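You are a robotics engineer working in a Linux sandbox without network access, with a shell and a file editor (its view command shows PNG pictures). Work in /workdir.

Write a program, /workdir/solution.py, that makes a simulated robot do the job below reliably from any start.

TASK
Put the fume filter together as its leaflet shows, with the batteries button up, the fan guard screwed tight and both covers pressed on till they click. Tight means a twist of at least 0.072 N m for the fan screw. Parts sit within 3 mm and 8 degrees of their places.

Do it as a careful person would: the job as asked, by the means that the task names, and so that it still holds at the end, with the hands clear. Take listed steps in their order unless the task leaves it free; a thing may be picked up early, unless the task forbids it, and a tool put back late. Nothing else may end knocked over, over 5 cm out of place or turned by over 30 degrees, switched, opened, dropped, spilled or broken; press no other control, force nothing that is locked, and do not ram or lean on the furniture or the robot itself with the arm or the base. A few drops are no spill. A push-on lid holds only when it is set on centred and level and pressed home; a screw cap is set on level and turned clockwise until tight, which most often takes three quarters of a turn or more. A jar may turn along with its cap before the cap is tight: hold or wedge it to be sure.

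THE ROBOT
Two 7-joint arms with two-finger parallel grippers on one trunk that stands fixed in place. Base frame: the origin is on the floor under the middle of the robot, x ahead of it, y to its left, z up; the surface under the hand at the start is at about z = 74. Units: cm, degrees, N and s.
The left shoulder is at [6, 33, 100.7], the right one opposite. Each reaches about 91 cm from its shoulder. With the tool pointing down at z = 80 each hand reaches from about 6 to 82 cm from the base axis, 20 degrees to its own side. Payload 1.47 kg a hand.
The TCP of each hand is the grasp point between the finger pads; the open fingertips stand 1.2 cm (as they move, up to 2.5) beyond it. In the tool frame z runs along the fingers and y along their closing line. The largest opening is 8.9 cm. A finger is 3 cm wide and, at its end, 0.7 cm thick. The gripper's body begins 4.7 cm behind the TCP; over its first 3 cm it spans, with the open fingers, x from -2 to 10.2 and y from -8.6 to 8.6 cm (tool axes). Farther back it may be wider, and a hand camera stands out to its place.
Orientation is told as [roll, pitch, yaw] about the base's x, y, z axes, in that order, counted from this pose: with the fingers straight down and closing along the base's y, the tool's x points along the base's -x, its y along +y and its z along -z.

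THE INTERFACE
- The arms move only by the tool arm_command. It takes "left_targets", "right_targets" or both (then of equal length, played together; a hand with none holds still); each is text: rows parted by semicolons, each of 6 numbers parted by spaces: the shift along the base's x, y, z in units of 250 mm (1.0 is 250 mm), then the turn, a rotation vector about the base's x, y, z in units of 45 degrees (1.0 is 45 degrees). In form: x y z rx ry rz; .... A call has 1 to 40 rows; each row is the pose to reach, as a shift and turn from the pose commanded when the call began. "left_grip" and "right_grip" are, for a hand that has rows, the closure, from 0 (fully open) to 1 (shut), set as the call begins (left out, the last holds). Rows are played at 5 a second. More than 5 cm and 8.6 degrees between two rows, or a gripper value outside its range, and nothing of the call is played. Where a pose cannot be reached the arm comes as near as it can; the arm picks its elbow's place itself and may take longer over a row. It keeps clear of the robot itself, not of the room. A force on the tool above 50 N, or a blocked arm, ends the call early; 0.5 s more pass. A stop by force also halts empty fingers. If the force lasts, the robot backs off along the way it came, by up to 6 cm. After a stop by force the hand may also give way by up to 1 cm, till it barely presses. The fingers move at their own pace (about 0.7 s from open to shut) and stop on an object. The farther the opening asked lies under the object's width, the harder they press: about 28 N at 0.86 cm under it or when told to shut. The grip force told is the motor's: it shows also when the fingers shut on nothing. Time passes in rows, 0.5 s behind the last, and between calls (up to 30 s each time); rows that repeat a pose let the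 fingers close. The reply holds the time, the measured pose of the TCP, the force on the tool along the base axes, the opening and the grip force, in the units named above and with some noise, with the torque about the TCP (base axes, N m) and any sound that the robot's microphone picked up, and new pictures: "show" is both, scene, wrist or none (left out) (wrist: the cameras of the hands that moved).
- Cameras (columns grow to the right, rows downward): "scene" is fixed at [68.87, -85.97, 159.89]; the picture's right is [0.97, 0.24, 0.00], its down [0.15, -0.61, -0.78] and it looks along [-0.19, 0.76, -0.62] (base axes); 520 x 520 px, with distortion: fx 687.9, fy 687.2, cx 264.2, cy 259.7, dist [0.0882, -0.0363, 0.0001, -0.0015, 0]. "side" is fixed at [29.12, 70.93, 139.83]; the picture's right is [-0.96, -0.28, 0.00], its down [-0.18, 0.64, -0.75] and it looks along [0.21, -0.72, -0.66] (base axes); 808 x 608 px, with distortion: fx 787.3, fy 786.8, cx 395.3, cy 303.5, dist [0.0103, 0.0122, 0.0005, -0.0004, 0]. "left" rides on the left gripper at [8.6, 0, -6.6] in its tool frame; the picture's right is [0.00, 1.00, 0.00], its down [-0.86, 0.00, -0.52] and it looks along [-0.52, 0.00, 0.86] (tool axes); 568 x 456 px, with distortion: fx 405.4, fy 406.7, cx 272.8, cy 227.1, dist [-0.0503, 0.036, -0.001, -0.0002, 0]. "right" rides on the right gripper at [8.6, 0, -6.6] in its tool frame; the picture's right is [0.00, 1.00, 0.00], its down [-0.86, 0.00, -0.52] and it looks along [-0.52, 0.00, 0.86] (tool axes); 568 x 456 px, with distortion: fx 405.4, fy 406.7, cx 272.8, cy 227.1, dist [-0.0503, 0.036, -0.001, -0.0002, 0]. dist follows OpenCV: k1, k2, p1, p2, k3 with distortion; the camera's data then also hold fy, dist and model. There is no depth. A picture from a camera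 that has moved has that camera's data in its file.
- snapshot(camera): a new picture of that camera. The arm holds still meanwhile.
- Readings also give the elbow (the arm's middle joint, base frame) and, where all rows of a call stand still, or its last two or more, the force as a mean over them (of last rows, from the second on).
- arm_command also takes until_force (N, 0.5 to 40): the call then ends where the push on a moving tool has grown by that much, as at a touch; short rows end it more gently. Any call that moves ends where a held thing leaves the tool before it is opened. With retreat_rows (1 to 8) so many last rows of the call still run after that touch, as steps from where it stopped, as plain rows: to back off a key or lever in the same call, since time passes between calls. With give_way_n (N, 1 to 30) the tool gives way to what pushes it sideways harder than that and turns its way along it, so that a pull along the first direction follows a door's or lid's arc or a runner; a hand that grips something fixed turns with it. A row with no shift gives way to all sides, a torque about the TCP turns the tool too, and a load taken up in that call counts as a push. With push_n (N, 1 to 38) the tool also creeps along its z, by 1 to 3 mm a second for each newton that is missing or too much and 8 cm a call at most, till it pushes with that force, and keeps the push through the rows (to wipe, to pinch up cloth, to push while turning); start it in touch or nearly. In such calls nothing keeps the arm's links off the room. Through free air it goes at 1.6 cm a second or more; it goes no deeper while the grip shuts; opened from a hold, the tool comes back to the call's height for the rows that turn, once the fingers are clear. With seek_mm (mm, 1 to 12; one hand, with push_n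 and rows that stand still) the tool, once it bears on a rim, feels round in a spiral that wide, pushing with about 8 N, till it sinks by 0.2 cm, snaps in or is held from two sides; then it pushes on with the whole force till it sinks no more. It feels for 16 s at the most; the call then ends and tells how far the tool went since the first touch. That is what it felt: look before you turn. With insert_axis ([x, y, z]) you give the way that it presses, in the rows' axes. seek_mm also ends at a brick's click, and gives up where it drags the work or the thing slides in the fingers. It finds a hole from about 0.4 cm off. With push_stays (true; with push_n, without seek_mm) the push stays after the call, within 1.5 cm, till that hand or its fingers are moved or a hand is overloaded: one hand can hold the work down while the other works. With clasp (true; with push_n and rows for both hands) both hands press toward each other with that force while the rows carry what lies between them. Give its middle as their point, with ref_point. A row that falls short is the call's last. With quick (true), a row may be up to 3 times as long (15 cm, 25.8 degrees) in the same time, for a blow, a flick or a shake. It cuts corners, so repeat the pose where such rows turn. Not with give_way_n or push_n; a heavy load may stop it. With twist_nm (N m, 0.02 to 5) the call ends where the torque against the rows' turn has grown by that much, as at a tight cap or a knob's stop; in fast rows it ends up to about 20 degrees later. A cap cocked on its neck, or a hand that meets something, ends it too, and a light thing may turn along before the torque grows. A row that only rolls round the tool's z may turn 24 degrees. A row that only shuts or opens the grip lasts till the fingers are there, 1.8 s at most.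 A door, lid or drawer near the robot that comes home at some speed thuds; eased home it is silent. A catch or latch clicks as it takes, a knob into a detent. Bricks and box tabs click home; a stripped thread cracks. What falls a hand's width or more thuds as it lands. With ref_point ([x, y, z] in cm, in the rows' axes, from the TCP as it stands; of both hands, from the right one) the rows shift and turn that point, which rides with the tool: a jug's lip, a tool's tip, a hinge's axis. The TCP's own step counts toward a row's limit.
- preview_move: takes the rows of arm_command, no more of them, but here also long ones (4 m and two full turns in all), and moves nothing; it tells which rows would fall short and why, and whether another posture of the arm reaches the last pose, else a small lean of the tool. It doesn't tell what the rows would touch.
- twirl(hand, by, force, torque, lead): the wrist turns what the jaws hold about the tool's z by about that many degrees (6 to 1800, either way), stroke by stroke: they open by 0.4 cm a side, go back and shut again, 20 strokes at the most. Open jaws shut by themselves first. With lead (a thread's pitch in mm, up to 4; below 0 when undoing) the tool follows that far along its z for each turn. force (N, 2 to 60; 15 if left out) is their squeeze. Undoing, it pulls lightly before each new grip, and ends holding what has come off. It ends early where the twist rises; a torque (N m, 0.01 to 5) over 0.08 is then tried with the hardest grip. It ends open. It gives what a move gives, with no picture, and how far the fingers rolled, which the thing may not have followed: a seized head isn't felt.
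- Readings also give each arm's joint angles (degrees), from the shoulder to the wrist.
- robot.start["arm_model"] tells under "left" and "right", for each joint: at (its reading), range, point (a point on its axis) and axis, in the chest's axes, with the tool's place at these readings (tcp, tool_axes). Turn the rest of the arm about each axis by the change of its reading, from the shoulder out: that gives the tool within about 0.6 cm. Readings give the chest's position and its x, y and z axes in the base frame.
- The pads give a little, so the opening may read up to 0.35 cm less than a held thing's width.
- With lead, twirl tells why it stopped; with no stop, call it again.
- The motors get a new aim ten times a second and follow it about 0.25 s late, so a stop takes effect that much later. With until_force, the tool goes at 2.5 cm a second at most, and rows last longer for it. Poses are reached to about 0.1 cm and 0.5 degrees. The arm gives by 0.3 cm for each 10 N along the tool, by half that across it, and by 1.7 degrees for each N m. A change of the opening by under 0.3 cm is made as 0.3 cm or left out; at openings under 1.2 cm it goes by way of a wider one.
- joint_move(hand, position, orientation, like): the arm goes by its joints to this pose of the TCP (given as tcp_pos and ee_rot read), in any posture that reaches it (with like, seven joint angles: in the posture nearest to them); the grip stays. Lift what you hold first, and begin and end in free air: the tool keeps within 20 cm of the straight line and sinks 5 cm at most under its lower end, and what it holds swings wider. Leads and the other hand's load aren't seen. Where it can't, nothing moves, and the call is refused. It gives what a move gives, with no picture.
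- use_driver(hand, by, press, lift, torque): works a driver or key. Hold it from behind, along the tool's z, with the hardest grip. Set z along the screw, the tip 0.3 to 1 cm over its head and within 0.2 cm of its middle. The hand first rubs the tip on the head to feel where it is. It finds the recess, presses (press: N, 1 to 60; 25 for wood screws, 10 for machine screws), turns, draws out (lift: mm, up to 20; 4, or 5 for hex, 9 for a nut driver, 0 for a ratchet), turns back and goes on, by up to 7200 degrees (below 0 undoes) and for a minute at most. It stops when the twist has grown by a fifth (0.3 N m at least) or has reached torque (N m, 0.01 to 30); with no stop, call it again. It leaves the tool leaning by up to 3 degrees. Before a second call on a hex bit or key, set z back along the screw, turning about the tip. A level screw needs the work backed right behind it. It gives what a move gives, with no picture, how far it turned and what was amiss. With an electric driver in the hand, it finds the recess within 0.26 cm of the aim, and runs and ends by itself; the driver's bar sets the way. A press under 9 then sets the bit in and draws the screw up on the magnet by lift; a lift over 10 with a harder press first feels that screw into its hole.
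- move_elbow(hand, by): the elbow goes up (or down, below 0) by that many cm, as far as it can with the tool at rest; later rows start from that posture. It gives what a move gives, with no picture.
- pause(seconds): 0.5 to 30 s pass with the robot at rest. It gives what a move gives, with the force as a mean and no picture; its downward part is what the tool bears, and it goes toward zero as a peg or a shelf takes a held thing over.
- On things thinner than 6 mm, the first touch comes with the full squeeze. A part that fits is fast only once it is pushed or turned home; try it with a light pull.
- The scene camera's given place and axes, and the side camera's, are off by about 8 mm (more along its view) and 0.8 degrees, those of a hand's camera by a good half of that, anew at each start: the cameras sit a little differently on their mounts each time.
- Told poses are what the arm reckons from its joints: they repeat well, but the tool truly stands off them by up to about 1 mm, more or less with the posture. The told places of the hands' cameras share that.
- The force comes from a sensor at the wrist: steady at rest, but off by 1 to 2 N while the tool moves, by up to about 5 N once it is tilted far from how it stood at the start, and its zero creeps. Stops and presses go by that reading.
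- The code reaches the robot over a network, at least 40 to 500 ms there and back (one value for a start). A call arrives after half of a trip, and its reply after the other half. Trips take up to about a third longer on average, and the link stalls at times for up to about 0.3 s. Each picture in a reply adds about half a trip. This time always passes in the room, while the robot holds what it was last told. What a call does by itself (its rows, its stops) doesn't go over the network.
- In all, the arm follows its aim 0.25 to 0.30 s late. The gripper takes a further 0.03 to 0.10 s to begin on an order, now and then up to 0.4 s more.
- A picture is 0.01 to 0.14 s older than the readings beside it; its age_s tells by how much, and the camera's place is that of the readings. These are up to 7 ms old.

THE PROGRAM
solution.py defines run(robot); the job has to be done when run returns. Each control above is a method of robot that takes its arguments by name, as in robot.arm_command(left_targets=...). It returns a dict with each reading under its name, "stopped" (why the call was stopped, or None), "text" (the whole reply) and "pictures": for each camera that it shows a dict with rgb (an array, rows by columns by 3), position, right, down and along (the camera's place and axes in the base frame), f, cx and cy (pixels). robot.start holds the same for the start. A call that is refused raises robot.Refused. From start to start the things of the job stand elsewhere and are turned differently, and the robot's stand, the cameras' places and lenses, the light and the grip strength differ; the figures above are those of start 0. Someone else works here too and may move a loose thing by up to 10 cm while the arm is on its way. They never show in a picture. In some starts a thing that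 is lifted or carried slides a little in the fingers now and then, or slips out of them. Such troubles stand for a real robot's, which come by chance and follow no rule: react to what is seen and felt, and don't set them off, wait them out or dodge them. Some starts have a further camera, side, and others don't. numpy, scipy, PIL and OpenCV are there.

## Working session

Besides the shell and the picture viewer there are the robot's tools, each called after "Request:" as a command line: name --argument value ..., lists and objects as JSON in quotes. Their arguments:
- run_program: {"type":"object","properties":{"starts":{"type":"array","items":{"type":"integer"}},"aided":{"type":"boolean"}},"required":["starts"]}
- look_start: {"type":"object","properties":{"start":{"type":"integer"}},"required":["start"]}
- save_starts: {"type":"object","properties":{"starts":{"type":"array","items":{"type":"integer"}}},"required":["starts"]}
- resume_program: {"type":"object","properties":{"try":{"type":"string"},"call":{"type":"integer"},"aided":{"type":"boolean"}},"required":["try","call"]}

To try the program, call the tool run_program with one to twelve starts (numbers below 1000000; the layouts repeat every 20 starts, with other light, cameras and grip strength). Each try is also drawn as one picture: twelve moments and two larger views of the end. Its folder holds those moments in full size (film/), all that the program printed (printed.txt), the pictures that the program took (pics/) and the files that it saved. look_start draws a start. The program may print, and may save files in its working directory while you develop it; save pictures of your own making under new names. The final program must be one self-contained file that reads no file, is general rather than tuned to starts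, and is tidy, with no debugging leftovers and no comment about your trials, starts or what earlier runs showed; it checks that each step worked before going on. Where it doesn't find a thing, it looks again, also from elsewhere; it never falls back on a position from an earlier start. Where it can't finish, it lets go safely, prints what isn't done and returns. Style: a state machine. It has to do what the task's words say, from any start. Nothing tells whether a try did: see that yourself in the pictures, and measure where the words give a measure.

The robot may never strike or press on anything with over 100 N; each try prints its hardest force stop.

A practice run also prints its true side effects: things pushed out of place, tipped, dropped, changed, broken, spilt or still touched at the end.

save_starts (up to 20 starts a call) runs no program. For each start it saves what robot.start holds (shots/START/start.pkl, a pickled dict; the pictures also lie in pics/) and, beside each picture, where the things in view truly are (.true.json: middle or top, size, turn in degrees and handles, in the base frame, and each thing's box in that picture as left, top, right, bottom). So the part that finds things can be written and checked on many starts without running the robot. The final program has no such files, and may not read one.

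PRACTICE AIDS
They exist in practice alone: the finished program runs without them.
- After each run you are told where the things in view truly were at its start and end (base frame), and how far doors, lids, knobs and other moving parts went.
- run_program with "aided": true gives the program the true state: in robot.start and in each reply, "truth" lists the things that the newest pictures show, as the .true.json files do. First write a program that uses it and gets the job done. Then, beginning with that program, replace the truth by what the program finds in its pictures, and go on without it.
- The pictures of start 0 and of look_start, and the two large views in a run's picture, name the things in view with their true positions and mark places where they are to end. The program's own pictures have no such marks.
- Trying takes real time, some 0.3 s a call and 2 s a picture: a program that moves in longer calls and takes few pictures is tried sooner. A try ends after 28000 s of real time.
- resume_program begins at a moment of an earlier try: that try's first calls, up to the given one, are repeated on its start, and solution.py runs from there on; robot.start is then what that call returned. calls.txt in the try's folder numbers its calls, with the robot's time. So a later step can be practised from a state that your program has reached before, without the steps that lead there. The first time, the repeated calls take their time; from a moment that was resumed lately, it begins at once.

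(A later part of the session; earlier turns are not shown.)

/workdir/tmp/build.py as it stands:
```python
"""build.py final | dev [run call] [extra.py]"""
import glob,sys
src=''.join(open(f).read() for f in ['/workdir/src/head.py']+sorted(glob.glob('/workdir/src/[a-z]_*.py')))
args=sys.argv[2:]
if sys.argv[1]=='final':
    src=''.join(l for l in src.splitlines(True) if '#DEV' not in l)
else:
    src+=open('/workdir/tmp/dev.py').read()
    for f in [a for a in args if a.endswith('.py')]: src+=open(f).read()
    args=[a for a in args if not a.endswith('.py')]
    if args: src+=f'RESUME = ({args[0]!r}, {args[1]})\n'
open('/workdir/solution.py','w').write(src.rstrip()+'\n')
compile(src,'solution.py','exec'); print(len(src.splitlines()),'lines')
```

```bash
cd /workdir; python3 tmp/build.py final; cat src/head.py src/f_search.py
```

```text
2585 lines
import contextlib
import copy
import enum
import functools
import itertools
import math
from dataclasses import dataclass, field, replace

import cv2
import numpy as np
from scipy import ndimage
from scipy.spatial.transform import Rotation


# --------------------------------------------------------------------------- finding the parts

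class Trouble(Exception):
    """A step did not work out."""


class NoWay(Trouble):
    """The arm cannot get to a pose."""


class World:
    """What is known of the bench."""

    def __init__(self):
        self.housing = self.leaflet = None
        self.parts = []
        self.obstacles = Boxes()  # places at which something was felt that has not been seen
        self.mishaps = []         # the transfers in which taking a part has failed
        self.in_doubt = False     # whether the fan and its guard may have left their seats

    def level(self, height):
        return self.housing[2, 3] + height

    def loose(self, kind):
        return [part for part in self.parts if part.kind is kind and not part.fitted]

    def overlooks(self, view):
        """Whether a view was taken from high enough to tell where on the bench the housing stands."""
        x, y, z = place(inverse(self.housing), view.eye)
        return z > 0.8 * math.hypot(max(0, abs(x) - 9.2), max(0, abs(y) - 4))

    def follow(self, views, without=None, screens=Boxes()):
        """Brings the place of the board, with all that is on it, up to date from views of the housing."""
        views = [view for view in views if self.overlooks(view)]
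        if not views:
            return
        edges = sum((part.kind.edges.at(inverse(self.housing) @ part.pose) for part in self.parts
                     if part.fitted and part.kind not in (SCREW, DRIVER) and part is not without), HOUSING_EDGES)
        edges = Edges(edges.rows, self.screens(without).at(inverse(self.housing)))
        fit = refit(views, edges, self.housing, (0.15, 0.15, 1e-3, 1e-3, 1e-3, 0.25), screens)
        note("housing", six(inverse(self.housing) @ fit.pose), round(fit.share, 2), fit.count); show(views[-1], edges, fit.pose, "housing")  #DEV
        if fit.share > 0.5 and fit.count > 50:
            for part in self.parts:
                part.pose = fit.pose @ inverse(self.housing) @ part.pose
            self.housing = fit.pose

    def screw_hole(self, screw, views, screens=Boxes()):
        """The top of the guard's hole that is nearest to a pose, as the views show it; None where
        they do not show the guard."""
        guard = next(part for part in self.parts if part.kind is GUARD)
        fit = refit(views, GUARD.edges, guard.pose, (0.15, 0.15, 0.03, 0.2, 0.2, 1),
                    self.screens(guard) + screens)
        note("guard", six(inverse(guard.pose) @ fit.pose), round(fit.share, 2), fit.count); show(views[0], GUARD.edges, fit.pose, "guard")  #DEV
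        if fit.share < 0.45:
            self.in_doubt = True
            return None
        holes = place(fit.pose, [(0, side * SCREW_Y, GUARD.size[2] / 2) for side in (1, -1)])
        return min(holes, key=lambda hole: np.linalg.norm(hole - screw[:3, 3]))

    def holder_shift(self, step, views, without=None, screens=Boxes()):
        """How the block that has a step's seat lies off its known place; None where the views do not show it."""
        fit = fit_pose(views, step.holder, self.housing, (0.3, 0.3, 0.01, 0.01, 0.01, 0.5), FAR,
                       self.screens(without) + screens, self.housing @ step.seat)
        note("holder", six(inverse(self.housing @ step.seat) @ fit.pose @ step.seat), round(fit.share, 2), fit.count); show(views[0], step.holder, fit.pose, "holder")  #DEV
        return fit.pose @ inverse(self.housing) if fit.share > 0.45 and fit.count > 20 else None

    def free_racks(self, without=None):
        """The steps into those holes of the rack that no part takes up or covers, the roomiest first."""
        parts = sum((part.boxes for part in self.parts if part is not without), Boxes())
        rooms = {step: SCREW.boxes.at(self.housing @ step.seat).gap(parts, 9.0) for step in RACK_STEPS}
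        return sorted((step for step in RACK_STEPS if rooms[step] > 0.3), key=rooms.get, reverse=True)

    def has_screw(self, seat, views):
        """Whether the views show a screw in its seat."""
        lights = [hole_light(view, hole) for view in views if (hole := self.screw_hole(seat, [view])) is not None]
        return bool(lights) and np.median(lights) > 0.78

    def stands_plainly(self, part):
        """Whether a part stands upright on the board, with its middle well within the edge."""
        pose = inverse(self.housing) @ part.pose
        return (pose[2, 2] > 0.999 and abs(pose[2, 3] - part.kind.size[2] / 2 - BOARD_TOP) < 0.2
                and (pose[:2, 3] - 1 > BOARD[::2]).all() and (pose[:2, 3] + 1 < BOARD[1::2]).all())

    def lying_on_housing(self):
        """The loose parts that lie on the housing, the topmost first."""
        over = Boxes.spanning((-9.2, 9.2, -4, 4, 0, 9)).at(self.housing)
        parts = [part for part in self.parts
                 if not part.fitted and part.pose[2, 3] > self.level(0) and part.boxes.gap(over) < 0]
        return sorted(parts, key=lambda part: -part.pose[2, 3])

    def lying(self, without=None):
        """The blocks, the housing and the parts."""
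        return sum((part.boxes for part in self.parts if part is not without),
                   (HOUSING_BOXES + BLOCK_BOXES).at(self.housing))

    def things(self, without=None):
        """All that stands on the bench."""
        return self.lying(without) + LEAFLET_BOXES.at(self.leaflet)

    def screens(self, without=None):
        """What may hide a part's edges."""
        return (self.things(without) + BOARD_BOXES.at(self.housing)).grown(-0.08)

    def floor(self, points, without=None):
        """The height of what lies under each point."""
        tops = (self.lying(without) + BOARD_BOXES.at(self.housing)).tops(np.reshape(points, (-1, 3)))
        return np.maximum(tops, self.level(TABLE_TOP)).reshape(np.shape(points)[:-1])

    def within(self, points):
        """Which points lie on or round the board, and before the leaflet."""
        x, y, _ = np.moveaxis(place(inverse(self.housing), points), -1, 0)
        along, _, before = np.moveaxis(place(inverse(self.leaflet), points), -1, 0)
        return ((x > BOARD[0] - 12) & (x < BOARD[1] + 14) & (y > BOARD[2] - 5) & (y < BOARD[3] + 12)
                & ((before > 0.1) | (np.abs(along) > LEAFLET_WIDTH / 2 + 1)))


class Shades:
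    """For each pixel of a view, from 0 to 1, how well it fits the look of each kind of part."""

    def __init__(self, view, world):
        self.free = view.free > 0
        self.greener, self.bluer = np.moveaxis(view.tint - view.mount.white.astype(np.float32), 2, 0).copy()
        self.light = np.log(view.soft.max(2) + 10)
        plain = np.log(view.rgb.mean(2) + 10)
        self.detail = np.abs(cv2.GaussianBlur(plain, (0, 0), 0.6) - cv2.GaussianBlur(plain, (0, 0), 1.6))
        self.scale = view.focal[0] / (view.eye[2] - world.level(BOARD_TOP))  # pixels to a cm
        self.housing = view.outline(HOUSING_BOXES.at(world.housing)) > 0
        self.wood = view.covered(BOARD_BOXES.at(world.housing)) & ~self.housing
        self.table = ~(self.wood | self.housing | view.covered(LEAFLET_BOXES.at(world.leaflet)))

    def usual(self, image, surface):
        chosen = surface & self.free
        return np.percentile(image[chosen], 60) if chosen.any() else 0.0

    def thin(self, image, across):
        """By how much streaks and spots up to so many cm across stand over their ground."""
        disc = cv2.getStructuringElement(cv2.MORPH_ELLIPSE, (2 * round(across * self.scale / 2) + 1,) * 2)
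        return cv2.morphologyEx(image, cv2.MORPH_TOPHAT, disc)

    def green(self):
        return ramp(self.greener - 0.6 * self.bluer, 0.13, 0.24) * ramp(self.greener, 0.06, 0.18)

    def blue(self):
        return ramp(self.bluer, 0.28, 0.45) * ramp(self.bluer - self.greener, 0.1, 0.25)

    def yellow(self):
        return ramp(self.bluer - 1.3 * self.greener, -0.38, -0.58)

    def orange(self):
        return ramp(self.greener - 0.25 * self.bluer, -0.14, -0.22)

    def grey(self):
        """Neither coloured nor wood."""
        wood = min(self.usual(self.bluer, self.wood), -0.3)
        return (ramp(self.bluer, wood + 0.05, wood + 0.2) * (1 - self.blue)
                * ramp(self.greener - self.bluer, 0.3, 0.2) * (1 - self.green))

    def dark(self):
        darker = self.wood.astype(np.float32)
        for surface in (self.housing, self.table):
            darker[surface] = ramp(self.light[surface] - self.usual(self.light, surface), -0.1, -0.45)
        return self.grey * darker

    def grille(self):
        slots = cv2.GaussianBlur(self.thin(-self.light, 0.6), (0, 0), 0.4 * self.scale)
        return ramp(slots, 0.03, 0.15) * cv2.GaussianBlur(self.grey, (0, 0), 0.4 * self.scale)

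    def shiny(self):
        detail = cv2.GaussianBlur(self.detail, (0, 0), 1.1)
        busy = ramp(detail - 1.3 * np.median(detail), 0.003, 0.025)
        corners = cv2.cornerMinEigenVal(self.light, 2 * round(0.8 * self.scale) + 1)
        compact = ramp(np.sqrt(np.maximum(corners, 0)) * self.scale, 0.08, 0.25)  # no part of a long line
        gleam = np.where(self.wood, self.thin(self.bluer, 1.5), 0.5 * self.thin(self.light, 1.3))
        return compact * (0.4 * busy + 0.6 * ramp(gleam, 0.03, 0.25) * np.minimum(1, 0.3 + 2 * busy))


def off_rest(kind, pose):
    """How many degrees a pose leans from the nearest in which the part rests on a level surface."""
    return angle_between(nearest_up(kind, pose), pose[2, :3])


def nearest_up(kind, pose):
    """The part's own axis that would point up if it settled from this pose."""
    if kind.is_round:
        ups = [np.r_[unit(pose[2, :2] + 1e-9) * np.linalg.norm(rest[2, :2]), rest[2, 2]] for rest in kind.rests]
    else:
        ups = [(rest @ spin)[2, :3] for rest in kind.rests for spin in kind.turns]
    return max(ups, key=lambda up: up @ pose[2, :3])


def is_level(kind, pose):
    return off_rest(kind, pose) < 3


class Search:
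    """Looks for one kind of part in some views: first by its colours, then by its edges."""

    def __init__(self, world, kind, views, without=None):
        self.world, self.kind, self.views, self.without = world, kind, views, without
        self.screens = world.screens(without)
        self.votes = {view: self.votes_of(view, kind.colours) for view in views}

    def votes_of(self, view, colours):
        """For each pixel, from -1 to 1, whether it shows such a part; 0 where it cannot tell."""
        view.shades = view.shades or Shades(view, self.world)
        likeness = np.max([getattr(view.shades, colour) for colour in colours], 0)
        known = sum((part.boxes for part in self.world.parts if part is not self.without),
                    BLOCK_BOXES.at(self.world.housing))
        clear = view.free * (1 - view.outline(known.grown(0.1)))
        return cv2.GaussianBlur(((2 * likeness - 1) * clear).astype(np.float32), (0, 0), 0.8)

    def seeds(self, most, thorough):
        """The patches that look most like the part: a point of each, and from where it was seen."""
        found, span = [], sorted(self.kind.size)[1]
        for view in self.views:
            votes = self.votes[view] if thorough else (
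                self.votes_of(view, self.kind.colours[:1]) * (view.shades.wood + 0.6 * view.shades.table))
            votes = np.maximum(votes, 0)[::2, ::2]
            blur = max(0.25 * span, 0.35) * view.shades.scale / 2
            weight = cv2.GaussianBlur(votes, (0, 0), blur) - 0.8 * cv2.GaussianBlur(votes, (0, 0), 3 * blur)
            peaks = (weight == ndimage.maximum_filter(weight, int(2 * blur) + 3)) & (weight > 0.02)
            pixels = [2 * pixel for pixel in np.argwhere(peaks)[:, ::-1] if view.inside(2 * pixel, 12)]
            for column, row in pixels:
                point = view.on_level((column, row), self.world.level(BOARD_TOP + min(self.kind.size) / 2))[0]
                found.append((weight[row // 2, column // 2], point, view.eye))
        seeds = []
        for _, point, eye in sorted(found, key=lambda entry: -entry[0]):
            if self.world.within(point) and all(np.linalg.norm(point - other) > 0.4 * span + 1 for other, _ in seeds):
                seeds.append((point, eye))
        return seeds[:most]

    def best_views(self, point, most=4):
        """The nearest views that show a point."""
        shown = [view for view in self.views if view.inside(view.project(point), 15)
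                 and not (view.fingers() + self.screens).hide(view.eye, point[None])[0]]
        return sorted(shown, key=lambda view: np.linalg.norm(view.eye - point))[:most]

    def attitudes(self, leaning):
        """Rotations to try: the part's rests, or else the leans between them, at all yaws."""
        kind = self.kind
        if leaning:
            leans = (22, 45, 68) + (112, 135) * (kind in (SCREW, DRIVER))
            rests = [turn(axis, lean) for axis in (Y, X)[:2 - kind.is_round] for lean in leans]
        else:
            rests = kind.rests[:2 if kind.is_round else 3]
        upright = [kind.is_round and abs(rest[2, 2]) > 0.99 for rest in rests]
        whole = leaning or kind in (SCREW, DRIVER)
        return [turn(Z, yaw) @ rest for rest, same in zip(rests, upright)
                for yaw in range(0, 1 if same else 360 if whole else 180, 15 if leaning else 10)]

    def levels(self, point, eye):
        """The heights of the surfaces on which a part that is seen along this ray may rest."""
        heights = self.world.level(np.arange(TABLE_TOP, 4, 0.5))
        ray = eye + np.outer((heights - eye[2]) / (point[2] - eye[2]), point - eye)
        points = ray[:, None] + 1.2 * compass(4)
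        floors = self.world.floor(points, self.without)
        over = points[..., 2] - floors
        return np.unique(np.round(floors[(over > 0) & (over < max(self.kind.size) / 2 + 0.5)], 2))[:3]

    def evidence(self, pose, view, shifts, edges=None):
        """How well a view bears out a pose, for each of some shifts of it:
        by the given edges alone, else by all of the part's edges and colours."""
        middle, trust = pose[:3, 3], 0.0 if edges else self.kind.trust
        edges, skin = (edges or self.kind.edges).at(pose), self.kind.skin @ pose[:3, :3].T
        areas = skin[:, 1] @ unit(view.eye - middle)
        some, patches = (np.flatnonzero(shown) for shown in (edges.facing(view.eye), areas > 0))
        some, patches = some[::1 + len(some) // 70], patches[::1 + len(patches) // 50]
        points, count = np.r_[edges.points[some], middle + skin[patches, 0]], len(some)
        pixels = view.project(points)
        ways = view.project(points[:count] + 0.01 * edges.ways[some]) - pixels[:count]
        layers = np.round(np.arctan2(ways[:, 0], -ways[:, 1]) * 8 / np.pi).astype(int) % 8
        shown = view.inside(pixels) & ~self.screens.hide(view.eye, points + 0.03 * (view.eye - points))
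        moves = view.project(middle + shifts) - view.project(middle)
        columns, rows = (np.clip((pixels[:, None, k] + moves[:, k] + 0.5).astype(int), 0, view.size[k] - 1)
                         for k in (0, 1))
        shown = shown[:, None] * view.free[rows, columns]
        edged = view.slopes[layers[:, None], rows[:count], columns[:count]].astype(float) * shown[:count]
        coloured = self.votes[view][rows[count:], columns[count:]] * shown[count:]
        return edged.sum(0) / max(count, 1) + trust * areas[patches] @ coloured / (areas[patches].sum() + 1e-6)

    def guesses(self, point, eye, views, leaning, most=5):
        """The poses near a seed that the views bear out best."""
        steps = np.linspace(-1, 1, 17) * (0.4 + max(self.kind.size) / 4.5)
        shifts = np.array([(x, y, 0) for x in steps for y in steps])
        found = []
        for level, attitude in itertools.product(self.levels(point, eye), self.attitudes(leaning)):
            height = level - place(attitude, self.kind.hull)[:, 2].min()
            pose = placed_at(attitude, eye + (point - eye) * (height - eye[2]) / (point[2] - eye[2]))
            merits = sum(self.evidence(pose, view, shifts) for view in views)
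            found.append((merits.max(), shift(*shifts[merits.argmax()]) @ pose))
        found.sort(key=lambda entry: -entry[0])
        return [pose for merit, pose in found[:most] if merit > 0.6 * found[0][0]]

    def polished(self, pose, views, leaning):
        """A guess moved in ever smaller steps to where the evidence is greatest, and its merit."""
        slants = range(-leaning, leaning + 1)
        ways = np.array(list(itertools.product(range(-3, 4), range(-3, 4), slants)))
        for size in (1.0, 0.6, 0.35, 0.2):
            tries, shifts = [], 0.1 * size * ways
            for yaw, lean in itertools.product((0, -1, 1), slants):
                spin = turn(Z, 5 * size * yaw) @ turn(np.cross(Z, pose[:3, 2]) + 1e-9, 9 * size * lean)
                turned = placed_at(spin @ pose, pose[:3, 3])
                merits = sum(self.evidence(turned, view, shifts) for view in views) / len(views)
                tries.append((merits.max(), shift(*shifts[merits.argmax()]) @ turned))
            merit, pose = max(tries, key=lambda entry: entry[0])
        ends = np.outer((-2.7, 2.7), unit(pose[:3, 2] * (1, 1, 0) + 1e-9))
        beyond = sum(self.evidence(pose, view, ends) for view in views) / len(views)
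        return pose, 2 * (merit - max(0.0, beyond.max()))  # a rib or a line of print runs on past its ends

    def marked(self, edges, pose, views):
        """Some edges at a pose, with what the views show near them."""
        return Fit(pose, [find_marks(view, edges, pose, 3, self.screens + view.fingers()) for view in views])

    def proof(self, pose, views):
        """From 0 to 1, how plainly the views show both the head and the shank of a screw."""
        head, shank = (np.mean([self.evidence(pose, view, np.zeros((1, 3)), edges) for view in views])
                       for edges in (HEAD_EDGES, SHANK_EDGES))
        fit = self.marked(SCREW.edges, pose, views)
        return (min(head / 0.21, shank / 0.35, 1) + min(fit.support(1.2) / max(0.6 * fit.count, 1), 1)) / 2

    def levelled(self, pose):
        """The nearest pose in which the part rests on a level surface."""
        way = pose[:3, :3] @ nearest_up(self.kind, pose)
        level = placed_at(turn(np.cross(way, Z) + 1e-9, angle_between(way, Z)) @ pose, pose[:3, 3])
        floors = self.world.floor(pose[:3, 3] + 0.3 * compass(4), self.without)
        drops = floors - place(level, self.kind.edges.points)[:, 2].min()
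        return raised(level, drops[np.abs(drops).argmin()])

    def fitted(self, guess, views, spreads, pivot=None, rounds=NEAR):
        """A guess moved onto the edges in the views, and its merit from 0 to 1."""
        fit = fit_pose(views, self.kind.edges, guess, spreads, rounds, self.screens, pivot)
        skin, votes, areas = self.kind.skin @ fit.pose[:3, :3].T, 0.0, 1e-6
        for view in views:
            pixels = view.project(fit.pose[:3, 3] + skin[:, 0])
            shown = np.maximum(skin[:, 1] @ unit(view.eye - fit.pose[:3, 3]), 0) * view.inside(pixels)
            votes, areas = votes + shown @ view.sample(pixels[None], self.votes[view])[0], areas + shown.sum()
        return fit.pose, fit.share * (0.75 + 0.25 * votes / areas)

    def track(self, pose, views):
        """A known pose brought up to date, and its merit. Its height and lean are kept."""
        if self.kind is SCREW:
            return self.standing(pose, views) if pose[2, 2] > 0.99 else self.polished(pose, views, False)
        lean = 0.03 if is_level(self.kind, pose) and self.kind is not DRIVER else 2.0
        yaw = 0.01 if self.kind.is_round and abs(pose[2, 2]) > 0.99 else 6.0
        return self.fitted(pose, views, (0.4, 0.4, 0.01 + lean / 20, lean, lean, yaw))

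    def refined(self, guess, views):
        """The best pose near a guess, and its merit; lying level unless the views speak against it."""
        if self.kind is SCREW:
            pose, merit = self.polished(guess, views, not is_level(SCREW, guess))
        else:
            pose, merit = self.fitted(guess, views, (0.4, 0.4, 0.15, 5, 5, 8))
        level = self.levelled(pose)
        found = [] if is_level(self.kind, pose) and distance(level, pose) < 0.35 else [(pose, merit)]
        if off_rest(self.kind, pose) < 20:
            found.append(self.track(level, views))
        if self.kind is SCREW:
            found = [(pose, merit * ramp(self.proof(pose, views), 0.65, 0.95)) for pose, merit in found]
        return max(found, key=self.rank)

    def rank(self, entry):
        """A merit, less what makes the pose unlikely."""
        kind, (pose, merit) = self.kind, entry
        sunk = (kind.bulk or kind.boxes).at(pose).grown(-0.2).gap(self.screens) < 0
        if sunk or kind.boxes.at(pose).gap(self.screens + BENCH_BOXES.at(self.world.housing)) > 0.5:
            merit -= 1 if kind is SCREW else 0.25
        vain = sum(distance(pose, mishap.pose) < 1 for mishap in self.world.mishaps)
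        return (merit - 0.07 * (vain + (not is_level(kind, pose)))
                - 0.05 * (abs(nearest_up(kind, pose)[2] ** 2 - kind.rests[0][2, 2] ** 2) > 0.5))

    def righted(self, pose, views):
        """The pose or its turn upside down, whichever the telling edges bear out better."""
        def telling(candidate):
            fit = self.marked(self.kind.tell, candidate, views)
            return fit.support(1.5) - 0.4 * fit.count + candidate[2, 2]
        flips = [] if self.kind in (SCREW, DRIVER) else [pose @ UPSIDE_DOWN]
        return max([pose] + flips, key=telling)

    def around(self, point, eye, thorough=True, hints=()):
        """The best pose near a seed and its rank, or None. Hints are poses that the part may be near."""
        views = self.best_views(point)
        if not views:
            return None
        found = [self.refined(self.fitted(hint, views, (1, 1, 1, 15, 15, 15), rounds=WIDE)[0], views)
                 for hint in hints if self.kind is not SCREW]
        found += [self.refined(guess, views) for guess in self.guesses(point, eye, views[:3], False)]
        if max(map(self.rank, found), default=0.0) < 0.72 and (thorough or len(self.levels(point, eye)) != 1):
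            found += [self.refined(guess, views) for guess in self.guesses(point, eye, views[:3], True)]
        best = max(found, key=self.rank, default=None)
        return best and (best[0], self.rank(best) - 0.2 * (len(views) == 1))

    def best(self, thorough, shunned=()):
        """The likeliest pose of such a part and its rank, or None."""
        found = [self.in_rack()] if self.kind is SCREW else []
        for point, eye in self.seeds(12 if thorough else 6, thorough):
            entry = self.around(point, eye, thorough)
            if entry and all(distance(entry[0], pose) > 1.5 for pose in shunned):
                found.append(entry)
                if entry[1] > 0.6 and is_level(self.kind, entry[0]):
                    break
        return likeliest(found)

    def near(self, point, hints):
        """The likeliest pose of such a part at or round a point and its rank, or None."""
        found = self.around(point, self.views[0].eye, True, hints)
        return found if found and found[1] > 0.6 else likeliest((found, self.best(True)))

    def misses(self, pose):
        """Whether the views show a pose's place, but no such part there."""
        views = self.best_views(pose[:3, 3])
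        return bool(views) and self.track(pose, views)[1] < 0.25

    def standing(self, pose, views):
        """An upright screw's pose moved into the nearest hole of the rack, and its merit there."""
        step = min(RACK_STEPS, key=lambda step: distance(self.world.housing @ step.seat, pose))
        moved = self.world.holder_shift(step, views)
        if moved is None:
            return pose, 0.0
        pose = placed_at(pose, (moved @ self.world.housing @ step.seat)[:3, 3])
        filled = np.median([hole_light(view, pose[:3, 3]) for view in views]) - 0.55
        return pose, self.polished(pose, views, False)[1] + 0.5 * min(filled, 0.4)

    def in_rack(self):
        """The likeliest pose of a screw that stands in the rack and its merit, or None."""
        seats = [self.world.housing @ step.seat for step in self.world.free_racks(self.without)]
        found = [self.standing(seat, views) for seat in seats if (views := self.best_views(place(seat, HEAD * Z)))]
        note("in rack?", [(six(inverse(self.world.housing) @ pose)[:3], round(merit, 2)) for pose, merit in found])  #DEV
        return likeliest(found)

    def in_stand(self):
        """The likeliest pose of the driver in its stand, where it may lean a little, and its merit."""
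        tip = self.world.housing @ STAND @ shift(z=DRIVER_TIP)
        views = self.best_views(place(tip, -2 * DRIVER_TIP * Z))
        if not views:
            return self.world.housing @ STAND, 0.0
        leans = [UPRIGHT] + [turn(axis, 3) for axis in compass(4)]
        return likeliest(self.fitted(tip @ lean @ turn(Z, yaw) @ shift(z=-DRIVER_TIP), views,
                                     (0.15, 0.15, 0.03, 2, 2, 10), tip)
                         for lean in leans for yaw in range(-20, 160, 30))


def likeliest(entries):
    return max(filter(None, entries), key=lambda entry: entry[1], default=None)


def hole_light(view, hole):
    """How light a hole for a screw is against the surface round it: about a half where it is empty."""
    inside, around = (view.sample(view.project(hole + points)[None], view.soft)[0].mean(1)
                      for points in (np.r_[0.08 * compass(12), 0.2 * compass(12)], 0.55 * compass(24)))
    note("hole", round(np.percentile(inside, 85) / np.percentile(around, 60), 2))  #DEV
    return np.percentile(inside, 85) / np.percentile(around, 60)
```

```bash
cd /workdir; head -330 src/i_job.py
```

```text
# --------------------------------------------------------------------------- the job

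class State(enum.Enum):
    CALIBRATE = enum.auto()
    SURVEY = enum.auto()
    PLAN = enum.auto()
    TAKE = enum.auto()
    DRIVE = enum.auto()
    FIT = enum.auto()
    PRESS = enum.auto()
    CHECK = enum.auto()
    SET_DOWN = enum.auto()
    LOCATE = enum.auto()
    REVIEW = enum.auto()
    RECOVER = enum.auto()
    FINISH = enum.auto()
    END = enum.auto()


FIRST_LOOKS = ((55, -6, 32), (55, -6, 42), (55, -18, 36), (55, 8, 36), (44, 0, 36))
CALIBRATION_VIEWS = ((90, 31, 28), (0, 0, 20), (90, 0, 18), (90, 31, 19), (180, 15, 20), (270, 0, 18),
                     (0, -15, 22), (180, 35, 22), (90, 50, 20), (225, 20, 20))
SURVEY_ATTITUDES = ((90, 31), (0, 5), (90, 0))
PECKS = 0.13 * np.array([(0, 0), (-1, 0), (1, 0), (-0.3, -1), (0.3, 1), (-2, 0), (2, 0), (-1, 1), (1, -1)])
COVERS, THIN = (BLUE_COVER, GREEN_COVER), (SCREW, DRIVER)
MOST_SETBACKS = 10  # for each step
SNUG, TIGHTENING = 0.04, 0.11  # N m
PITCH = 0.8  # mm
MOST_OFF_AXIS = 0.9  # how far the driver may have slid off the tool's axis
TIGHT_TIP = 2.0     # the height of the driver's tip in a screw that is all the way down


class Job:
    """The state machine: each state is a method that returns the next state."""

    def __init__(self, robot):
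        self.robot, self.world = robot, World()
        self.rig = Rig(robot, self.world)
        self.steps = leaflet_steps()
        self.state = State.CALIBRATE
        self.calibrated = False
        self.surveys = self.setbacks = self.redone = 0
        self.survey_due = 3                           # at so many setbacks all is looked over anew
        self.part = self.transfer = self.then = None  # what is being moved, how, and to what end
        self.detour = None                            # the step that stands a screw in the rack
        self.located = None                           # a part that was lost and has just been found again

    @property
    def arm(self):
        return self.rig.arm

    @property
    def step(self):
        return self.detour or next((step for step in self.steps if not step.part), None)

    @property
    def loose_screws(self):
        return [step for step in self.steps if step.kind is SCREW and not step.tight]

    def planner(self, part):
        return Planner(self.world, part, {hand: arm.aim for hand, arm in self.rig.arms.items()})

    def run(self):
        while self.state is not State.END:
            checkpoint(self)  #DEV
            try:
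                self.state = getattr(self, self.state.name.lower())()
            except (Trouble, self.robot.Refused) as trouble:
                print(f"{self.state.name.lower()}, {self.step.kind.name if self.step else 'end'}: {trouble}")
                note("TROUBLE", trouble)  #DEV
                self.setbacks += 1
                self.state = State.RECOVER
            if self.setbacks > MOST_SETBACKS and self.state is not State.END:
                self.state = State.FINISH if self.setbacks <= MOST_SETBACKS + 3 else State.END
        self.report()

    def report(self):
        undone = [step.kind.name for step in self.steps if not step.part]
        undone += ["tightening a screw"] * len(self.loose_screws)
        print("Not done: " + ", ".join(undone) if undone else "The fume filter is put together.")

    # ----- finding things

    def calibrate(self):
        """Finds the housing, and from it how the cameras and fingers of both hands sit."""
        world, rig = self.world, self.rig
        for hand in reversed(HANDS):
            rig.arms[hand].set_opening(OPEN)
            rig.arms[hand].swing(parked(hand))
        rig.arm = rig.arms["right"]
        x, y, away = FIRST_LOOKS[self.setbacks % len(FIRST_LOOKS)]
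        self.arm.swing(aimed_at(facing("right", 90, 31), np.array([x, y, DECK]), away))
        housing, match = spot_housing(self.arm.look())
        if match < 0.4:
            raise Trouble("the housing is not seen")
        world.housing, world.leaflet = housing, housing @ shift(0, 13.5, TABLE_TOP) @ turn(X, LEAFLET_SLOPE)
        for hand in HANDS:
            mount = rig.arms[hand].mount = Mount()
            poses = [aimed_at(facing(hand, yaw, pitch), world.housing[:3, 3], away + self.setbacks)
                     for yaw, pitch, away in CALIBRATION_VIEWS]
            poses = [pose for pose in poses if Space(world, hand).room(pose, OPEN) > 0.3][:6]
            housing = calibrate(rig.views_from(hand, poses), world.housing) if poses else None
            if housing is None:
                raise Trouble("the housing is not seen clearly")
            if hand == "right":
                world.housing = housing
            mount.base = world.housing @ inverse(housing)
        self.calibrated, self.setbacks = True, 0
        return State.SURVEY

    def survey(self):
        """Looks over the whole bench, each time from other places, and takes stock of the loose parts."""
        world, rig, views, self.detour = self.world, self.rig, [], None
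        yaw, pitch = SURVEY_ATTITUDES[self.surveys % len(SURVEY_ATTITUDES)]
        end = 30 + 3 * (self.surveys % 4)
        for hand in sorted(HANDS, key=lambda hand: hand != self.arm.hand):
            spots = [(-SIDE[hand] * x, y, BOARD_TOP) for y, xs in ((4, (2, 16, end)), (-13, (end, 16, 2)))
                     for x in xs]
            poses = [rig.outlook(hand, yaw, pitch, spot, 28) for spot in place(world.housing, spots)]
            views += rig.views_from(hand, [pose for pose in poses if pose is not None])
        if self.surveys:
            world.follow(views)
        elif (foot := spot_leaflet(views, world.housing)) is not None:
            world.leaflet = foot
        self.surveys, self.survey_due, world.obstacles = self.surveys + 1, self.setbacks + 3, Boxes()
        world.parts = [part for part in world.parts if part.fitted
                       or not (part is self.part or Search(world, part.kind, views, part).misses(part.pose))]
        self.part = None
        for kind in KINDS:
            self.take_stock(kind, views)
        if world.loose(self.step.kind) or world.lying_on_housing():
            return State.PLAN
        world.mishaps.clear()
        self.part = Part(self.step.kind, world.housing @ self.step.seat)
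        if self.is_seated(self.step, self.part, rig.views_of(self.part.pose[:3, 3])):
            world.parts.append(self.part)
            return State.PRESS if self.part.kind in COVERS else self.step_done()
        self.part = None
        raise Trouble("the part is not found")

    def take_stock(self, kind, views):
        """Finds the parts of a kind in the views; a doubtful find is looked at from close by."""
        world, shunned = self.world, []
        if kind is DRIVER and not any(part.kind is DRIVER for part in world.parts):
            pose, merit = Search(world, kind, views).in_stand()
            note("driver", six(inverse(world.housing) @ pose), merit)  #DEV
            if merit > 0.3:
                world.parts.append(Part(kind, pose))
        thorough = self.surveys > 1 and kind is self.step.kind
        while sum(part.kind is kind for part in world.parts) < kind.count and len(shunned) < 3:
            found = Search(world, kind, views).best(thorough or bool(shunned), shunned)
            if not found or found[1] < 0.15:
                return
            note("found", kind.name, six(inverse(world.housing) @ found[0]), round(found[1], 2))  #DEV
            part = Part(kind, found[0])
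            world.parts.append(part)
            if not (found[1] > 0.5 and world.stands_plainly(part) or self.inspect(part)):
                world.parts.remove(part)
                shunned.append(found[0])

    def inspect(self, part, point=None, away=19):
        """Looks for a part from several sides, round a point or its last known place.
        Returns whether it is found."""
        point = part.pose[:3, 3] if point is None else point
        seats = [raised(self.world.housing @ step.seat, over) for step in self.steps
                 if step.kind is part.kind and not step.part for over in np.arange(0, step.entry, 1.4)]
        for _ in range(3):
            views = self.rig.views_of(point, away)
            search = Search(self.world, part.kind, views, part)
            hints = [pose for pose in [part.pose] + seats if np.linalg.norm(pose[:3, 3] - point) < 5]
            found = views and search.near(point, hints)
            note("inspect", part.kind.name, found and (six(inverse(self.world.housing) @ found[0]), round(found[1], 2)))  #DEV
            if not found or found[1] < (0.4 if away < 25 else 0.2):
                return False
            part.pose = search.righted(found[0], views)
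            for view in views: show(view, part.kind.edges, part.pose, "inspect")  #DEV
            if away < 25 and np.linalg.norm(part.pose[:3, 3] - point) < 1.5 + max(part.kind.size) / 2:
                return True
            point, away = part.pose[:3, 3], 19
        return False

    def locate(self):
        """Finds the part in hand again: in its seat, near its last place, or by a new survey."""
        world, part, step = self.world, self.part, self.step
        seat = world.housing @ step.seat
        if part.kind is step.kind and distance(part.pose, seat) < 8:
            views = self.rig.views_of(place(seat, part.kind.size[2] / 2 * Z))
            if self.is_seated(step, part, views):
                return State.PRESS if part.kind in COVERS else self.step_done()
        point = np.r_[part.pose[:2, 3], world.floor(part.pose[None, :3, 3], part) + 1]
        if self.inspect(part, point) or self.inspect(part, point, 32):
            self.located = part
            return State.PRESS if step.presses < 2 and self.is_stuck(step, part) else State.PLAN
        return State.SURVEY

    def is_stuck(self, step, part):
        """Whether a part stands upright in a step's seat, well past the rim."""
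        pose = inverse(self.world.housing @ step.seat) @ part.pose
        return (part.kind is step.kind and part.kind not in (FAN, GUARD, SCREW, DRIVER) and pose[2, 2] > 0.99
                and np.linalg.norm(pose[:2, 3]) < 0.3 and pose[2, 3] < step.entry - 0.8)

    def is_seated(self, step, part, views):
        """Whether the views show a part in a step's seat; if so, its pose is set to that."""
        if not views:
            return False
        self.world.follow(views)
        kind, seat = part.kind, self.world.housing @ step.seat
        search = Search(self.world, kind, views, part)
        if step in RACK_STEPS:
            seat, merit = search.in_rack() or (seat, 0.0)
            seated = merit > 0.4
        elif kind is SCREW:
            seated = self.world.has_screw(seat, views)
        elif kind is DRIVER:
            seat, merit = search.in_stand()
            seated = merit > 0.3
            note("seated?", six(inverse(self.world.housing) @ seat), round(merit, 2))  #DEV
        else:
            pose, merit = search.fitted(seat, views, (0.1, 0.1, 0.3, 1.5, 1.5, 1.5))
            off, turned = (0.22, 2.5) if kind in COVERS + (FAN, GUARD) else (0.3, 5)
            seated = merit > 0.4 and distance(pose, seat) < off and swivel(pose, seat) < turned
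            note("seated?", six(inverse(seat) @ pose), round(merit, 2)); show(views[0], kind.edges, pose, "seat")  #DEV
        if seated:
            part.pose = seat
        return seated

    def review(self):
        """Sees whether the guard, or else the bare fan, is still in its seat; if not, it is to fit again."""
        stack = [step for step in self.steps if step.kind in (FAN, GUARD) and step.part][-1:]
        screws = [step for step in self.steps if step.kind is SCREW and step.part]
        views = stack and self.rig.views_of(stack[0].part.pose[:3, 3])
        if not views or any(self.is_seated(step, step.part, views) for step in stack + screws):
            self.world.in_doubt = False
            return State.PLAN
        for step in screws:
            self.take_back(step)
        self.part, stack[0].part = stack[0].part, None
        self.part.fitted, self.world.in_doubt = False, self.part.kind is GUARD
        self.redone += 1
        return State.PLAN if self.inspect(self.part) else State.SURVEY

    def take_back(self, step):
        self.world.parts.remove(step.part)
        step.part, step.tight = None, False
        self.redone += 1

    # ----- moving a part

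    def plan(self):
        """Picks a transfer: into the seat, else to a better place, else of a neighbour out of the way.
        What lies on the housing is taken first."""
        self.detour = None
        step, lying = self.step, self.world.lying_on_housing()
        if step is None:
            return State.FINISH
        if self.world.in_doubt and not lying:
            return State.REVIEW
        planners = [self.planner(part) for part in lying[:1] or self.world.loose(step.kind)]
        if not planners or self.setbacks >= self.survey_due:
            self.part = None
            return State.SURVEY
        self.part, self.transfer = planners[0].part, None
        if self.part.kind is step.kind and (step.kind is DRIVER or not (lying[1:] or self.world.in_doubt)):
            self.plan_step(planners)
        if not self.transfer:
            self.plan_staging(planners)
        if not self.transfer:
            raise Trouble("there is no way to take the part")
        self.part = self.transfer.part
        t = self.transfer; note("plan", self.part.kind.name, t.hand, self.then.name, "rack" * bool(self.detour), "tilt", round(t.grip.tilt), "w", t.grip.width, round(t.opening, 1), "cost", round(t.cost, 2), six(inverse(self.world.housing) @ t.pose), six(t.goal))  #DEV
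        return State.TAKE

    def plan_step(self, planners):
        """Looks for a transfer that does the step, or else stands its screw in the rack."""
        step = self.step
        if step.kind is DRIVER and self.loose_screws:
            self.transfer, self.then = planners[0].driving([s.part.pose for s in self.loose_screws]), State.DRIVE
        for target in [step] + (self.world.free_racks() if step.kind is SCREW else []):
            if not self.transfer:
                self.transfer, self.then = cheapest(planner.fitting(target) for planner in planners), State.FIT
                self.detour = target if self.transfer and target is not step else None

    def plan_staging(self, planners):
        """Looks for a transfer to a free place: of the part, or else of one that may be in the way."""
        world, kind = self.world, self.part.kind
        needed = self.part.boxes + (SCREW.boxes.at(world.housing @ RACK).grown(2) if kind is SCREW else Boxes())
        gaps = {part: part.boxes.gap(needed, 5) for part in world.parts
                if not part.fitted and part.kind not in (kind, DRIVER)}
        planners = planners + [self.planner(part) for part in sorted(gaps, key=gaps.get) if gaps[part] < 4]
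        stagings = (planner.staging(self.next_step(planner.part)) for planner in planners)
        self.transfer, self.then = next(filter(None, stagings), None), State.SET_DOWN

    def next_step(self, part):
        """The step that a loose part is to do next."""
        if part.kind is SCREW:
            return (self.world.free_racks(part) or RACK_STEPS)[0]
        return next(step for step in self.steps if step.kind is part.kind and not step.part)

    def sight(self, slack):
        """Looks at the part that is to be taken, and moves the grip along with it. Returns whether it is seen."""
        transfer, view = self.transfer, self.arm.look()
        pose, merit = Search(self.world, self.part.kind, [view], self.part).track(transfer.pose, [view])
        note("sight", six(shift(*-transfer.pose[:3, 3]) @ pose @ inverse(transfer.pose) @ shift(*transfer.pose[:3, 3])), round(merit, 2)); show(view, self.part.kind.edges, pose, "sight")  #DEV
        seen = merit > (0.3 if self.part.kind is DRIVER else 0.4) and distance(pose, transfer.pose) < slack
        if seen:
            transfer.take = pose @ inverse(transfer.pose) @ transfer.take
            transfer.pose = self.part.pose = pose
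        return seen

    def aim_at_rack(self):
        """Corrects the goal by a view from above: with a screw in the fingers, the rack is seen edge on."""
        world, rig, hand = self.world, self.rig, self.arm.hand
        point = (world.housing @ self.detour.seat)[:3, 3]
        poses = (rig.outlook(hand, yaw, pitch, point, 17) for pitch in (31, 10) for yaw in (90, 45, 135))
        views = rig.views_from(hand, [pose for pose in poses if pose is not None][:1])
        moved = world.holder_shift(self.detour, views) if views else None
        if moved is not None:
            self.transfer.goal = inverse(world.housing) @ moved @ world.housing @ self.transfer.goal

    def take(self):
        """Goes to the part by sight, grips it and lifts it."""
        transfer, rig, planner = self.transfer, self.rig, self.planner(self.part)
        rig.use(transfer.hand)
        arm = self.arm
        self.world.mishaps.append(transfer)
        if self.detour:
            self.aim_at_rack()
        arm.set_opening(transfer.opening)
        rig.travel(planner.hover(transfer.take, transfer.opening))
```

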